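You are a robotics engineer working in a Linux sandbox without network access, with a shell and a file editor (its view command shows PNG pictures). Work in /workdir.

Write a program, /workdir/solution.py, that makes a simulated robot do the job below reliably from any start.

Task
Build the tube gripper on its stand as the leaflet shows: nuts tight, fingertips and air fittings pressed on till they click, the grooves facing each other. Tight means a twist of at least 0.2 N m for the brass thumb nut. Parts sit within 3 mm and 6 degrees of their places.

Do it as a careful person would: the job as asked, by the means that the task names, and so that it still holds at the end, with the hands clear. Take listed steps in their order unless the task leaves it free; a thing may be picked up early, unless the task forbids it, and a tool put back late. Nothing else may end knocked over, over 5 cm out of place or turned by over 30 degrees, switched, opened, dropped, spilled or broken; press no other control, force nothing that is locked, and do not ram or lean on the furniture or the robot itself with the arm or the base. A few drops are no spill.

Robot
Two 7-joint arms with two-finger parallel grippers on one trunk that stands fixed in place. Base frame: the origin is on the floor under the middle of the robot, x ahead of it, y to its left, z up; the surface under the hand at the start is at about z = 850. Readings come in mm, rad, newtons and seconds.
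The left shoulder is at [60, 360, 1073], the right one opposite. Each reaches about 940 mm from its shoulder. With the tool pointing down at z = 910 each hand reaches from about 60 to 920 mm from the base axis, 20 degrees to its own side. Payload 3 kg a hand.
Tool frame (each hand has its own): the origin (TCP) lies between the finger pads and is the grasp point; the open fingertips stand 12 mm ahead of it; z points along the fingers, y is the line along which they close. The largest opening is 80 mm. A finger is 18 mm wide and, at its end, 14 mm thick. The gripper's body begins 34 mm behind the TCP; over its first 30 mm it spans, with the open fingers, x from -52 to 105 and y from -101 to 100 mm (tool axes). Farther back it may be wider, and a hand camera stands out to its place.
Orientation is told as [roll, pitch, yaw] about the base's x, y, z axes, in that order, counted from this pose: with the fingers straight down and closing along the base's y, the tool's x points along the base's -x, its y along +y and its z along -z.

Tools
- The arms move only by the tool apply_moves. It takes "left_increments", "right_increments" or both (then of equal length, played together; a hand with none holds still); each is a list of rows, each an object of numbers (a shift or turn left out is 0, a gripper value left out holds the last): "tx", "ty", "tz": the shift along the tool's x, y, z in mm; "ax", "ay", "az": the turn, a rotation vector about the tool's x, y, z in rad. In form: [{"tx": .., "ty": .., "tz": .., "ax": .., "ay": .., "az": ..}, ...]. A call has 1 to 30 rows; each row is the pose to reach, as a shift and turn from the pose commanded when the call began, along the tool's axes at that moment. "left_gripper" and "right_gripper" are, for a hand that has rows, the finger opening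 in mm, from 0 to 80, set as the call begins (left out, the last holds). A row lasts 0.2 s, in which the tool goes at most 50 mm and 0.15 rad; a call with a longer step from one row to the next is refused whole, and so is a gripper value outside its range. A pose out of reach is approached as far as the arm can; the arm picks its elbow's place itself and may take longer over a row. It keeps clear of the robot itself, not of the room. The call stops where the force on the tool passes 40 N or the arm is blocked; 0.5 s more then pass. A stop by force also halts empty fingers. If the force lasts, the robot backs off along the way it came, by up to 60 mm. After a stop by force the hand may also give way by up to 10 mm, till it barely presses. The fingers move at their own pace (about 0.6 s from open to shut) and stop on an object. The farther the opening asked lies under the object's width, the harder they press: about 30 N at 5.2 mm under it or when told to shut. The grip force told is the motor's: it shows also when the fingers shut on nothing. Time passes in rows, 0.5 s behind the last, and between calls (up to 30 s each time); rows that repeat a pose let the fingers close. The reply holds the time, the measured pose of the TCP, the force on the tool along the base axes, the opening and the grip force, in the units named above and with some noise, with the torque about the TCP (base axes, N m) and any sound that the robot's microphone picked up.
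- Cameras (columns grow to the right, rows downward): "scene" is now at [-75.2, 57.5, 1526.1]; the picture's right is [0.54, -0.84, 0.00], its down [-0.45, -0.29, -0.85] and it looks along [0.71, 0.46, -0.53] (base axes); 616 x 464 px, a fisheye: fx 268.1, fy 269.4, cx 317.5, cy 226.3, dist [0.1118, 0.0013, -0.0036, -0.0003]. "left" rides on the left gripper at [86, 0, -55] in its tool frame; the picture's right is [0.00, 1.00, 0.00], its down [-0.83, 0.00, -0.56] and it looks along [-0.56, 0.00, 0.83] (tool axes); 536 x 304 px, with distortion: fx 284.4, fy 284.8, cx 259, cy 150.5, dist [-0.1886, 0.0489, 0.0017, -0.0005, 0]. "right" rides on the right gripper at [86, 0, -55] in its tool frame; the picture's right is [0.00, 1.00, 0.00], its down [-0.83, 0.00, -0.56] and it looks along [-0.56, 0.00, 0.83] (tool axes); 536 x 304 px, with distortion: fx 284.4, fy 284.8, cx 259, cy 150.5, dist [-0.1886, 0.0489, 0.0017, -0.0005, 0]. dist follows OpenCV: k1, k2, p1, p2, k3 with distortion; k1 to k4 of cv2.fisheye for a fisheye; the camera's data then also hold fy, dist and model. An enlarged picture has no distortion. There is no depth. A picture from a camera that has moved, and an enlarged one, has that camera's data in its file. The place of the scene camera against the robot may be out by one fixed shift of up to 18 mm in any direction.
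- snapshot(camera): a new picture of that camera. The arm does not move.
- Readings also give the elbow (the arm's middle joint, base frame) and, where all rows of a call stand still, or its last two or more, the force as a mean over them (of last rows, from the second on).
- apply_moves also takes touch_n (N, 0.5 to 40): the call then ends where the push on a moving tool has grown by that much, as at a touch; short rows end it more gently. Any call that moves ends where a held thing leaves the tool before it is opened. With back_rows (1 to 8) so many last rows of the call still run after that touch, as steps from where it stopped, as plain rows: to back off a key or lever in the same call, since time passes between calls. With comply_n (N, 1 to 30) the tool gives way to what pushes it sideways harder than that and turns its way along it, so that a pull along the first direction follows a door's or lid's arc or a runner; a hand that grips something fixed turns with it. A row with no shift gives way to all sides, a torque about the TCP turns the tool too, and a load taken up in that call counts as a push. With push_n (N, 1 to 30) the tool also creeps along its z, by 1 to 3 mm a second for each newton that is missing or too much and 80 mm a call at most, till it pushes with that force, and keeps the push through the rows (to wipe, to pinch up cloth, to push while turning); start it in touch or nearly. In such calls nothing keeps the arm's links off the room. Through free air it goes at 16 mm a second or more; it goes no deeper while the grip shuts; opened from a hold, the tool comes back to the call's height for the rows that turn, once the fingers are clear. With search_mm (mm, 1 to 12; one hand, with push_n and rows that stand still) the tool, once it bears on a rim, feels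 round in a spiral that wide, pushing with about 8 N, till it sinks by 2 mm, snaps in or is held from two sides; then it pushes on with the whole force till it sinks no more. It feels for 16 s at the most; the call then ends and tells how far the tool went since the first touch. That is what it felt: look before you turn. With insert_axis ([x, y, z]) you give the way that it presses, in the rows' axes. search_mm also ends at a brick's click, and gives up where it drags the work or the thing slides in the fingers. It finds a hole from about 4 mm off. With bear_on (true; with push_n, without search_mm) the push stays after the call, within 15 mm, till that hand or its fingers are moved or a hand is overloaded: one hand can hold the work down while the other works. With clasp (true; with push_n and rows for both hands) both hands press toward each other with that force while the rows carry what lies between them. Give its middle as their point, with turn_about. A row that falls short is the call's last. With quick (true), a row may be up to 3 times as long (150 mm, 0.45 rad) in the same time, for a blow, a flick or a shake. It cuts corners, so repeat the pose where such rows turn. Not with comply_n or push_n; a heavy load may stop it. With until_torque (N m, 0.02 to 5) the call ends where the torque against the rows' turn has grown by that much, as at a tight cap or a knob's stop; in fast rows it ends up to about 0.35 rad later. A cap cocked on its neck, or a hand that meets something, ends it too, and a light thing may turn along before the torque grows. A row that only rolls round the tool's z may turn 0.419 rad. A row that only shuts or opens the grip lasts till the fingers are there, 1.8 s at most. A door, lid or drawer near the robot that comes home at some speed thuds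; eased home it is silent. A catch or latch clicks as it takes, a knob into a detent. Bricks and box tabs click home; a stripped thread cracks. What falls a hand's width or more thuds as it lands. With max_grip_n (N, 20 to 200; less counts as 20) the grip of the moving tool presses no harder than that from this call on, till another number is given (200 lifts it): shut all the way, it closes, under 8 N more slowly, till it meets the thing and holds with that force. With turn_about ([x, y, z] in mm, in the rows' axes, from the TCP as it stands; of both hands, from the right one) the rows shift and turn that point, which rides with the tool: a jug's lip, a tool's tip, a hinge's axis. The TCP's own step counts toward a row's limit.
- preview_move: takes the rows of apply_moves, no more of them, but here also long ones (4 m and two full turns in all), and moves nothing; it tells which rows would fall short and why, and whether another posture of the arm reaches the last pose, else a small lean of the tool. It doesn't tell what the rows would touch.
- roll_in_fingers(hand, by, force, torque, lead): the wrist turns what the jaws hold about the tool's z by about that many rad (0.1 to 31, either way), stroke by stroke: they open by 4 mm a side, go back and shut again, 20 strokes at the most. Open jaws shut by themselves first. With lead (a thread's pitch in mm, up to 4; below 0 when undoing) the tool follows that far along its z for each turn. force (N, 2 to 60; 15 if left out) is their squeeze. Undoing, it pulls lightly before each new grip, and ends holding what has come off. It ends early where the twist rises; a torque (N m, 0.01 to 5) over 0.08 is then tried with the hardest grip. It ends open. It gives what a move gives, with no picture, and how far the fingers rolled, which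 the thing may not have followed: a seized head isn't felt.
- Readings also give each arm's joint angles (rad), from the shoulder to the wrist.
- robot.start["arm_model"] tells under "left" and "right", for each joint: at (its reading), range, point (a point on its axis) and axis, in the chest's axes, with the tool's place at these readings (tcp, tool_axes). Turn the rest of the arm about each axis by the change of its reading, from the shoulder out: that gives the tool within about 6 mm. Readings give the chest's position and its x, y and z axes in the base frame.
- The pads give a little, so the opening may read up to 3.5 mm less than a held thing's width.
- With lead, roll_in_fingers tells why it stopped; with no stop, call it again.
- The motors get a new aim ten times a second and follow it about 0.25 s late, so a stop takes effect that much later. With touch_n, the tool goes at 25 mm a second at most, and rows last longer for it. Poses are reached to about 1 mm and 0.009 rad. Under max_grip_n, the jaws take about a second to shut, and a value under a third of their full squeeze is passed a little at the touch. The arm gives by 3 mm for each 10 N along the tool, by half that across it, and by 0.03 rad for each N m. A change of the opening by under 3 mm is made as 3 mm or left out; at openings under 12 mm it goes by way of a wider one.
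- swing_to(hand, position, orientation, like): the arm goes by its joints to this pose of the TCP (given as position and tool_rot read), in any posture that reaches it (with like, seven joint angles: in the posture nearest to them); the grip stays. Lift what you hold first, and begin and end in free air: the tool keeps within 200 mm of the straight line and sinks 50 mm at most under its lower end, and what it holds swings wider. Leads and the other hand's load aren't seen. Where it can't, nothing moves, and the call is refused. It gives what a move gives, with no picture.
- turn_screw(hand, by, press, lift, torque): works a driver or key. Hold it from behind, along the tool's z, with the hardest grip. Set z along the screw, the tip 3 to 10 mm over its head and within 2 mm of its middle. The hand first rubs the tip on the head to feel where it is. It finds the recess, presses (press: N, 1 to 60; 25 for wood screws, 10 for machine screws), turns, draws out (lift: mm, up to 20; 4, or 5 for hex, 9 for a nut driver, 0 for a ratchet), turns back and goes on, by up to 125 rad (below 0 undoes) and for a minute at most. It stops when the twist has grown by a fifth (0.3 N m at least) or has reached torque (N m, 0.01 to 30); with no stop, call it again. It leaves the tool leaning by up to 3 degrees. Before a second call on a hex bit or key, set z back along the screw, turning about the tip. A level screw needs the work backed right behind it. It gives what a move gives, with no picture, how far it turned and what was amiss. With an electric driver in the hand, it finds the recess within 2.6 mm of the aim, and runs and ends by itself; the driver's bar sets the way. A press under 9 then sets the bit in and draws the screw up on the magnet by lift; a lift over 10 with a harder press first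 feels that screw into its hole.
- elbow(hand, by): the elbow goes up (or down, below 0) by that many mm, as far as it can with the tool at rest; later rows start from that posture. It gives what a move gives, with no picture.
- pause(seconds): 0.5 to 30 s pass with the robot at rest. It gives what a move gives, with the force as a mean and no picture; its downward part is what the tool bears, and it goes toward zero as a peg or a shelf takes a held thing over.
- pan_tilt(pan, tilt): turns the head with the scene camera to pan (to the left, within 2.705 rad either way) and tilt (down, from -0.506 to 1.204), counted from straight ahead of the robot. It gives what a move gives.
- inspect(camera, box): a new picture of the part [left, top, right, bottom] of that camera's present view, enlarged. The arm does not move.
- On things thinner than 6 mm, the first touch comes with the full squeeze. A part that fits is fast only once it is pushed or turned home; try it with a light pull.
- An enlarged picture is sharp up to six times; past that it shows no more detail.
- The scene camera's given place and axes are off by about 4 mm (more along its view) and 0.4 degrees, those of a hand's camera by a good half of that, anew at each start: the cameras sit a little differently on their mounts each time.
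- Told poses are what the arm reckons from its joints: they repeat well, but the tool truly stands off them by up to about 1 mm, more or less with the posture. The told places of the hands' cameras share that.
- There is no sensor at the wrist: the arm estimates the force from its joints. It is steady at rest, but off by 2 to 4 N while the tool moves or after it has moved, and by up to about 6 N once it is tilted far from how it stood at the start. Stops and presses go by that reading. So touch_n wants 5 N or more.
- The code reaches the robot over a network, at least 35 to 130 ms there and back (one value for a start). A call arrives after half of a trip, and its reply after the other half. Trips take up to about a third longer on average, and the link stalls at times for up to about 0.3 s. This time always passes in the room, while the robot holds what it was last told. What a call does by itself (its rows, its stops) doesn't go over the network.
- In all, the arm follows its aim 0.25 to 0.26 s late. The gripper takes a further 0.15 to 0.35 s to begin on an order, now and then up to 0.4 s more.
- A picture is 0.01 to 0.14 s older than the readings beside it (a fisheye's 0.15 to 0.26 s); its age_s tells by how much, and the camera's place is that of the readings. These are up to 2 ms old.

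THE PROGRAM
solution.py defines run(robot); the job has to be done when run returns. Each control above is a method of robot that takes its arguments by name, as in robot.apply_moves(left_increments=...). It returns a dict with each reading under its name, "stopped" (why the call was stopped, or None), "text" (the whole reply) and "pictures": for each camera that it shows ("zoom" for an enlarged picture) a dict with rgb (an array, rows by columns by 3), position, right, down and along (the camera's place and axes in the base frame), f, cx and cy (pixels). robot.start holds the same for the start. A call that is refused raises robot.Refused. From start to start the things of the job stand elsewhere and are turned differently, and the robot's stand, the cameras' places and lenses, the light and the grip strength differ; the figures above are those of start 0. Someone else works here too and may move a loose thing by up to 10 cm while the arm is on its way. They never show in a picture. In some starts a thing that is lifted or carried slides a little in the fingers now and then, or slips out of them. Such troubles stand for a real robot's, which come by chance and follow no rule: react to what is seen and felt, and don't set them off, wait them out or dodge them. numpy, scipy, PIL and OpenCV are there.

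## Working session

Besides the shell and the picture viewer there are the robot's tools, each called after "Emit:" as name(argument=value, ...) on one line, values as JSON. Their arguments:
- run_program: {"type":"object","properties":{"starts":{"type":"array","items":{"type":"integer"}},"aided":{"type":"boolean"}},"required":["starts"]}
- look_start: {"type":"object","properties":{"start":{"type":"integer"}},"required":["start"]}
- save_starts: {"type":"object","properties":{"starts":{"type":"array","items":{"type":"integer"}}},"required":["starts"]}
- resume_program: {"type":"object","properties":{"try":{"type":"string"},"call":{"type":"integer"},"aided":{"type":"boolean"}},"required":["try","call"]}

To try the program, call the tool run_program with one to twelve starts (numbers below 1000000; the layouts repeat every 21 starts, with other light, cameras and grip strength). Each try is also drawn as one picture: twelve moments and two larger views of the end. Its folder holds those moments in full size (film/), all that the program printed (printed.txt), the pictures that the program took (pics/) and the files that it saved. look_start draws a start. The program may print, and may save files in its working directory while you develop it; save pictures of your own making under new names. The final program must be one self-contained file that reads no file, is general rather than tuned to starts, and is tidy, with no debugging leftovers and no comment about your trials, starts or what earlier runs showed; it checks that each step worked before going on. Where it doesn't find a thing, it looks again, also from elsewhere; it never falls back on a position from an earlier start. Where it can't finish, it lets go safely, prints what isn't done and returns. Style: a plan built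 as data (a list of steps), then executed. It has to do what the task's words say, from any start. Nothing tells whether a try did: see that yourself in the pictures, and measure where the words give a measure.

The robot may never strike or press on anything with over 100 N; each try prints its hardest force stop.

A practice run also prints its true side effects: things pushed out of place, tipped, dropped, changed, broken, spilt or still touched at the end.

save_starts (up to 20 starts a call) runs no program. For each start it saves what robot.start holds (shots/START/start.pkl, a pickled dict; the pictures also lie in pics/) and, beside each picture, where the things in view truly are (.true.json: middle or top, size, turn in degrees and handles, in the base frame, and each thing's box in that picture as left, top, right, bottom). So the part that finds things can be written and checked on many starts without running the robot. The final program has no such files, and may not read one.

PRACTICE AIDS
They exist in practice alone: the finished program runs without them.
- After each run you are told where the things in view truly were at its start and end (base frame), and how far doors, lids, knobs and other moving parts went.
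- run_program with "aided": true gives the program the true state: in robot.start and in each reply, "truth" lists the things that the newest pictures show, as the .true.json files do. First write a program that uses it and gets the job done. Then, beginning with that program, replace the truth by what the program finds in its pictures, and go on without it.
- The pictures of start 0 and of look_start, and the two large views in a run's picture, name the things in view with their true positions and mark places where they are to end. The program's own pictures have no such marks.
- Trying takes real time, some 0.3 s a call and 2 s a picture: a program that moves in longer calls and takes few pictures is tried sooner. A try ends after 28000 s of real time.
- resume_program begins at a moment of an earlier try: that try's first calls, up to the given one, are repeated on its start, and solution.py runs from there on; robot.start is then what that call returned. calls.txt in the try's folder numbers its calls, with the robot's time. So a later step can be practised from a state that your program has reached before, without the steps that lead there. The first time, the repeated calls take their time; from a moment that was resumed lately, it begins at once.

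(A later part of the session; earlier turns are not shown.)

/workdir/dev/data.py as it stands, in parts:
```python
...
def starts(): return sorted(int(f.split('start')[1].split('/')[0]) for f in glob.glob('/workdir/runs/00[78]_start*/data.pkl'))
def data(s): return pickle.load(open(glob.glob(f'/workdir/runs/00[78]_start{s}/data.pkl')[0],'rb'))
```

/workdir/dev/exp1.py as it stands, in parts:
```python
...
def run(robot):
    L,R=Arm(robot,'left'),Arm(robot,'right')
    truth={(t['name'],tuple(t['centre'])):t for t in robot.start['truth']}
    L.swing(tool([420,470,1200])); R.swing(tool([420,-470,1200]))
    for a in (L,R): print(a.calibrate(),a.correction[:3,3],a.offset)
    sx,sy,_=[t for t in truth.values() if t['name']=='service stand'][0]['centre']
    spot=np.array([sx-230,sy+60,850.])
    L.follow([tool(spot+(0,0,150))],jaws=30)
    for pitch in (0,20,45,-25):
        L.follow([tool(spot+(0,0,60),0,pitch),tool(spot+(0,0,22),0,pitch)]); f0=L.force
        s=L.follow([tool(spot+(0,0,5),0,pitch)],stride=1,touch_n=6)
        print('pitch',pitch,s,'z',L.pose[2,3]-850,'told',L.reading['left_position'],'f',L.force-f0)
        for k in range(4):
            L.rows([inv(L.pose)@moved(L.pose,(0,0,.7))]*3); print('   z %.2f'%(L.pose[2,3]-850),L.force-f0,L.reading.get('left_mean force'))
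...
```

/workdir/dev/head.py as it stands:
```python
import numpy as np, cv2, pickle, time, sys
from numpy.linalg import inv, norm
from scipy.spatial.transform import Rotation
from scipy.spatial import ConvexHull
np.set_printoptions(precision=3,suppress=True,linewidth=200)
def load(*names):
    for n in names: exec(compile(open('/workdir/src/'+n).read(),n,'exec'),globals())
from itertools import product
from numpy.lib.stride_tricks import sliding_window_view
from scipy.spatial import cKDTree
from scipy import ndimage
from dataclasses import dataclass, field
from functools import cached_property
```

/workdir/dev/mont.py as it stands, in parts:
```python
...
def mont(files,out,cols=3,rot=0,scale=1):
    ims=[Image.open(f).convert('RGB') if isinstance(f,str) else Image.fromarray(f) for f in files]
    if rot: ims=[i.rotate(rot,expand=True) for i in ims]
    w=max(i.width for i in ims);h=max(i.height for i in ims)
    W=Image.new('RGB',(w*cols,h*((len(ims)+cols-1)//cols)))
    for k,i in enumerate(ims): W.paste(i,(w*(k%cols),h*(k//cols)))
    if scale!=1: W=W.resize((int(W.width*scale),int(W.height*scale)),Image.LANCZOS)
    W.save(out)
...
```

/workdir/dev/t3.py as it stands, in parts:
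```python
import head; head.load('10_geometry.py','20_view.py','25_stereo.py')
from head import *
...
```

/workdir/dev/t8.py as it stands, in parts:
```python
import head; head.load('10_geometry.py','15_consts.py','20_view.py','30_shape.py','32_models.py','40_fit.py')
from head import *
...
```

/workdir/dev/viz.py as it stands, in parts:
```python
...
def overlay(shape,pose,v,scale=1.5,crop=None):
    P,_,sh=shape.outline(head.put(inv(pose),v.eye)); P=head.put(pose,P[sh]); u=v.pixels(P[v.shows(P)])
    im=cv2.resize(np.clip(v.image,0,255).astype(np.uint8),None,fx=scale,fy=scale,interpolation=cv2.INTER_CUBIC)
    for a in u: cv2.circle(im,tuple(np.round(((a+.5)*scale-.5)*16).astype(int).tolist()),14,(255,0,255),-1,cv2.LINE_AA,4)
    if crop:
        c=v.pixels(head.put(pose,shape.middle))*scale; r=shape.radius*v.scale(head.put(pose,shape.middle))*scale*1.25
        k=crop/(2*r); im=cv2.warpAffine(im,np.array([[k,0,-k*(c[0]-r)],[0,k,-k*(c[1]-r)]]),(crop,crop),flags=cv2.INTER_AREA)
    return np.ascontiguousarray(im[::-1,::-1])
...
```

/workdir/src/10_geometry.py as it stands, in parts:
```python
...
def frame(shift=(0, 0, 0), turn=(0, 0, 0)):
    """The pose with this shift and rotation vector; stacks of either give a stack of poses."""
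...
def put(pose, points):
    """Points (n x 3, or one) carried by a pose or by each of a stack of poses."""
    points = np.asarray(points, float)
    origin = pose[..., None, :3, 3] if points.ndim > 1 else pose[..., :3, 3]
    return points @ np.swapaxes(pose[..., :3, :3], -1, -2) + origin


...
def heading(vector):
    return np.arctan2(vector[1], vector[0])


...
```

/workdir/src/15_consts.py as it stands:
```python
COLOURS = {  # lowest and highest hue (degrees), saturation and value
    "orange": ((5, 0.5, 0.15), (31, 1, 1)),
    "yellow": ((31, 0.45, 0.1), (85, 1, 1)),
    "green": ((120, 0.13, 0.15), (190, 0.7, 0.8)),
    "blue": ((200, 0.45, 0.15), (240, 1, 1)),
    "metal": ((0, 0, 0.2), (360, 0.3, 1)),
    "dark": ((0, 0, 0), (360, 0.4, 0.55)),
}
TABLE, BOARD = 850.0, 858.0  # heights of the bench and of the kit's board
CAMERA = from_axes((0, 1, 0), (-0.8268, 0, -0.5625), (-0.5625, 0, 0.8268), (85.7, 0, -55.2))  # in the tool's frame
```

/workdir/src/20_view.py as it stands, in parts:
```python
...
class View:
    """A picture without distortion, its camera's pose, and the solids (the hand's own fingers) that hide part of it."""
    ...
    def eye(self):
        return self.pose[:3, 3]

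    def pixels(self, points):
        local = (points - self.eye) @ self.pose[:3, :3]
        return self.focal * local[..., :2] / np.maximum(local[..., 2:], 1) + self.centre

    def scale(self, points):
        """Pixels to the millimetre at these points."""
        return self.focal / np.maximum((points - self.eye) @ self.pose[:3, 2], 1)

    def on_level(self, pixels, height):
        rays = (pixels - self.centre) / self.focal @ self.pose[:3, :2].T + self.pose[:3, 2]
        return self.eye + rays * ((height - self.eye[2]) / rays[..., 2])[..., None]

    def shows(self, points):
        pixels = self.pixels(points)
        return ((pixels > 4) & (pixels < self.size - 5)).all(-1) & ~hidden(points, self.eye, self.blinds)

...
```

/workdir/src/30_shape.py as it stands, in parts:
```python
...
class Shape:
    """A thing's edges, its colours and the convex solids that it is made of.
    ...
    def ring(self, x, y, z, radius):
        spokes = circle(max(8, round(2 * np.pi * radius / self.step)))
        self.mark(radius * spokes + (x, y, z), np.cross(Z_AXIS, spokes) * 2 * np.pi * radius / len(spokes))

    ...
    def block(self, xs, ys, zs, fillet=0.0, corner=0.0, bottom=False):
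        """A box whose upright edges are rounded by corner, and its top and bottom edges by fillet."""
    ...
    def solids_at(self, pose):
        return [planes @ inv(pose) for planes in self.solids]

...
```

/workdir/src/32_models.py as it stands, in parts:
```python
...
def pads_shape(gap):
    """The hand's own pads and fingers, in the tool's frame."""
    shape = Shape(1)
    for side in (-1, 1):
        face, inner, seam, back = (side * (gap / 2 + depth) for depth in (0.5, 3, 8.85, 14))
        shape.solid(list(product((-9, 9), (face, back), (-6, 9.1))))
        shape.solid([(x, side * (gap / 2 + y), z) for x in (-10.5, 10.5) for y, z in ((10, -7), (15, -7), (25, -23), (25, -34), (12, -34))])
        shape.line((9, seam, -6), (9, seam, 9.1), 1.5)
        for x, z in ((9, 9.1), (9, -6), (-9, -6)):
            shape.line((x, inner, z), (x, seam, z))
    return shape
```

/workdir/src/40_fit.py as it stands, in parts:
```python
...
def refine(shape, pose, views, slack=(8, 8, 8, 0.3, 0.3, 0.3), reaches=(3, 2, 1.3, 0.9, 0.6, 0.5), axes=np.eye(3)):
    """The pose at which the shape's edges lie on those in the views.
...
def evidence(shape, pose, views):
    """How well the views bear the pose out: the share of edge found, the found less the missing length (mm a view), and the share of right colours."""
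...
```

View /tmp/a.png

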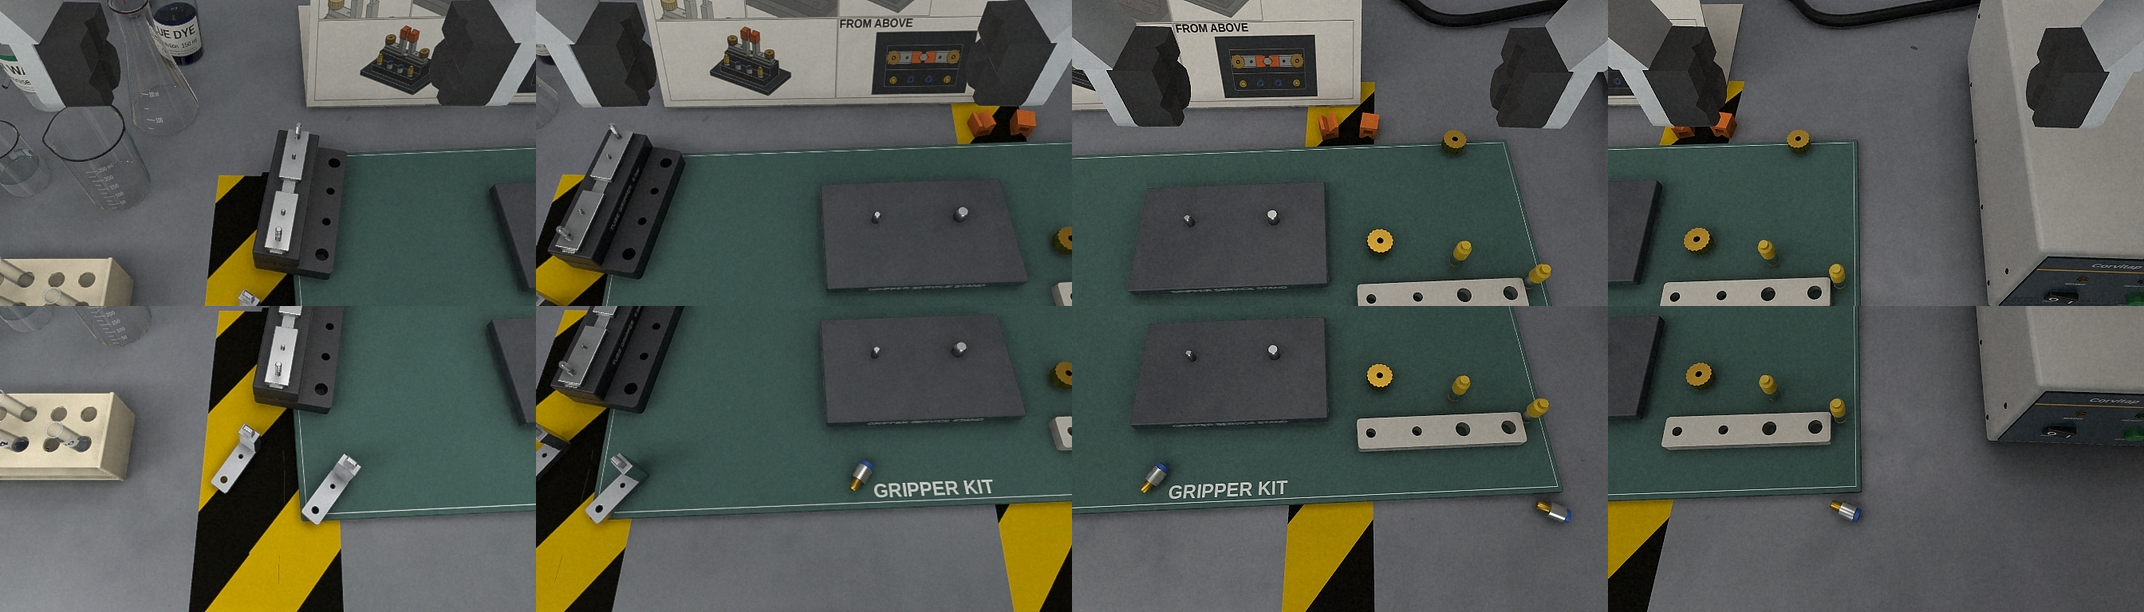

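```bash
cd /workdir; cat > src/25_stereo.py <<'E'
def cloud_of(views, lowest, highest):
    """Points and colours on the edges seen in the first view, by a sweep of level planes through all views."""
    main, others = views[0], views[1:]
    corners = np.float32([(0, 0), (1, 0), (1, 1), (0, 1)]) * main.size

    def detail(view):
        tone = np.log(view.image + 25)
        return tone - cv2.GaussianBlur(tone, (0, 0), 2.5)

    def energy(image):
        return cv2.transform(image * image, np.ones((1, 3)))

    own = detail(main)
    strength = cv2.blur(energy(own), (7, 7))
    rows, columns = np.nonzero(energy(own) > np.maximum(2e-3, 0.8 * strength))
    base = max(norm(view.eye - main.eye) for view in others)
    nearness = np.arange(1 / (main.eye[2] - lowest), 1 / (main.eye[2] - highest), 0.6 / (base * main.focal))
    costs = np.zeros((len(nearness), len(rows)), np.float32)
    for view in others:
        other = detail(view)
        for cost, height in zip(costs, main.eye[2] - 1 / nearness):
            warp = cv2.getPerspectiveTransform(np.float32(corners), np.float32(view.pixels(main.on_level(corners, height))))
            seen = cv2.warpPerspective(other, warp, tuple(main.size), flags=cv2.INTER_LINEAR | cv2.WARP_INVERSE_MAP)
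            cost += np.minimum(cv2.blur(energy(seen - own), (7, 7))[rows, columns] / (strength[rows, columns] + 4e-4), 1) / len(others)
    best, index = np.clip(costs.argmin(0), 1, len(nearness) - 2), np.arange(len(rows))
    before, at, after = (costs[best + step, index] for step in (-1, 0, 1))
    costs[np.clip(best + np.arange(-3, 4)[:, None], 0, len(nearness) - 1), index] = 1
    sure = (at < 0.2) & (at < 0.5 * costs.min(0) - 0.02) & (at < before) & (at < after)
    level = best + 0.5 * (before - after) / np.maximum(before - 2 * at + after, 1e-6)
    points = main.on_level(np.column_stack([columns, rows]), main.eye[2] - 1 / np.interp(level, np.arange(len(nearness)), nearness))
    sure &= main.shows(points)
    sure[sure] = cKDTree(points[sure]).query_ball_point(points[sure], 5 / main.scale(points[sure]), return_length=True) >= 6
    return points[sure], main.image[rows[sure], columns[sure]]
E
python - <<'E'
s=open('/workdir/src/32_models.py').read()
s='''def board_shape():
    shape = Shape(10)
    shape.block((-125, 125), (-310, 310), (-8, 0))
    shape.step = 3
    shape.block((-79, -48.5), (-282, -122), (0, 12), corner=2)
    for y, radius in ((-135, 4.3), (-179, 4.3), (-223, 6.3), (-267, 6.3)):
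        shape.ring(-64, y, 12, radius)
    return shape


'''+s
s=s.replace("(0.5, 3, 8.85, 14)","(0.5, 3, 9.0, 14)")
open('/workdir/src/32_models.py','w').write(s)
E
cd dev; cat > t9.py <<'E'
import head; head.load('10_geometry.py','15_consts.py','20_view.py','25_stereo.py','30_shape.py','32_models.py','40_fit.py')
from head import *
from data import *
from viz import *
from mont import mont
B=board_shape(); ims=[]
def calib(pics):
    V=[View(p) for p in pics]
    for v in V: v.pose=CAMERA
    pads=pads_shape(pics[0]['gap'])
    G=[frame(CAMERA[:3,:3]@(r,d,0)) for r,d in product((-3,0,3),repeat=2)]
    F=[refine(pads,g,V,slack=(3,3,3,.003,.003,.003)) for g in G]
    b=max(F,key=lambda p:evidence(pads,p,V)[0]); return inv(b@CAMERA)@CAMERA
for s in starts():
    D=data(s); st=[t for t in D['truth'] if t['name']=='service stand'][0]
    bt=[t for t in D['truth'] if 'board' in t['name']]
    C={h:calib(D['pads'][h][3:5]) for h in ('left','right')}
    V=[View(tr[1],C[tr[1]['hand']],pads_shape(80).solids_at(tr[1]['tool'])) for tr in D['survey']]
    g=frame((st['centre'][0]-8+10,st['centre'][1]-12,858),(0,0,np.radians(st['yaw']+92)))
    T=refine(B,g,V,slack=(20,20,.5,.001,.001,.1),reaches=(25,18,12,8,5,3,2,1.5))
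    zs=[]
    for tr in D['survey']:
        P,c=cloud_of([View(tr[i],C[tr[i]['hand']]) for i in (1,0,2)],835,1000)
        L=put(inv(T),P); m=(abs(L[:,0])<120)&(abs(L[:,1])<305)&(abs(L[:,2])<6); r=(abs(L[:,0]+64)<10)&(abs(L[:,1]+200)<75)&(L[:,2]>7)&(L[:,2]<18)
        zs.append('%.1f'%np.median(P[m,2])+('/%.1f'%np.median(P[r,2]) if r.sum()>50 else ''))
    print(s,T[:3,3].round(1),round(np.degrees(heading(T[:3,0])),1),bt and (bt[0]['centre'],bt[0]['yaw']),np.round(evidence(B,T,V),2)[0],*zs)
    ims.append(overlay(B,T,V[5],1.0))
mont(ims,'/tmp/a.png',4)
E
python t9.py
```

```text
1 [655.4 109.6 857.1] -1.3 ([656.0, 109.0, 860.0], -91.0) 0.55 857.3 857.6 859.1 859.8 859.8/873.2 858.9 858.9/870.0 859.0
2 [667.6 144.5 855.7] -3.0 ([668.0, 143.0, 860.0], -93.0) 0.64 857.8 858.2 855.2 856.5 857.8/869.9 858.7 860.5/870.0 855.2
5 [609.7  59.7 857.7] -0.1 ([610.0, 60.0, 860.0], -90.0) 0.74 860.1 861.9 858.2 860.1 857.7/869.8 859.1 858.3/870.1 859.1
6 [660.7 -42.8 858. ] -0.1 ([660.0, -40.0, 860.0], -90.0) 0.73 857.5 857.2 858.1 859.6 855.8/868.5 857.4 858.0/869.8 858.1
7 [711.1  58.3 856.7] 0.0 ([710.0, 60.0, 860.0], -90.0) 0.68 860.2 859.2 858.8 858.8 858.9/871.0 860.8 855.1/869.7 860.4
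8 [610.5 209.6 857.3] -0.4 ([610.0, 210.0, 860.0], -90.0) 0.55 859.7 857.8 857.4 859.6 857.9/871.2 860.5 859.4/871.1 857.7
9 [654.4 186.1 856.9] 2.2 ([655.0, 188.0, 860.0], -88.0) 0.7 858.7 860.8 859.3 859.0 861.5/869.0 859.1 855.6/868.8 859.6
10 [609.1 208.5 856.9] -0.4 ([610.0, 210.0, 860.0], -90.0) 0.62 858.8 859.4 859.6 859.9 860.0/871.8 858.7 858.3/870.1 857.2
11 [662.5  59.2 854.9] -0.4 ([660.0, 60.0, 860.0], -90.0) 0.66 857.9 857.7 858.5 859.4 859.7/871.9 860.2 858.1/870.7 859.6
12 [642.3  44.3 857.3] -0.3 ([645.0, 45.0, 860.0], -90.0) 0.64 856.6 857.2 858.7 860.1 857.7/869.4 858.0 856.3/868.2 856.6
13 [665.6  75.5 856.6] -0.7 ([666.0, 75.0, 860.0], -91.0) 0.67 858.0 856.7 860.2 861.3 857.1/872.0 860.1 859.9/871.5 860.5
15 [610.  160.4 856.6] 0.1 ([610.0, 160.0, 860.0], -90.0) 0.73 856.5 857.8 856.4 856.4 857.8/870.7 860.3 859.9/871.4 860.2
16 [668.1  96.7 857.4] 1.4 ([669.0, 96.0, 860.0], -89.0) 0.64 859.9 861.8 857.9 859.4 858.5/871.9 861.4 856.4/868.1 859.5
18 [644.7 185.5 854.2] -0.2 ([644.0, 188.0, 860.0], -90.0) 0.66 859.2 859.5 858.3 857.7 859.2/870.5 858.8 857.5/870.8 857.5
```

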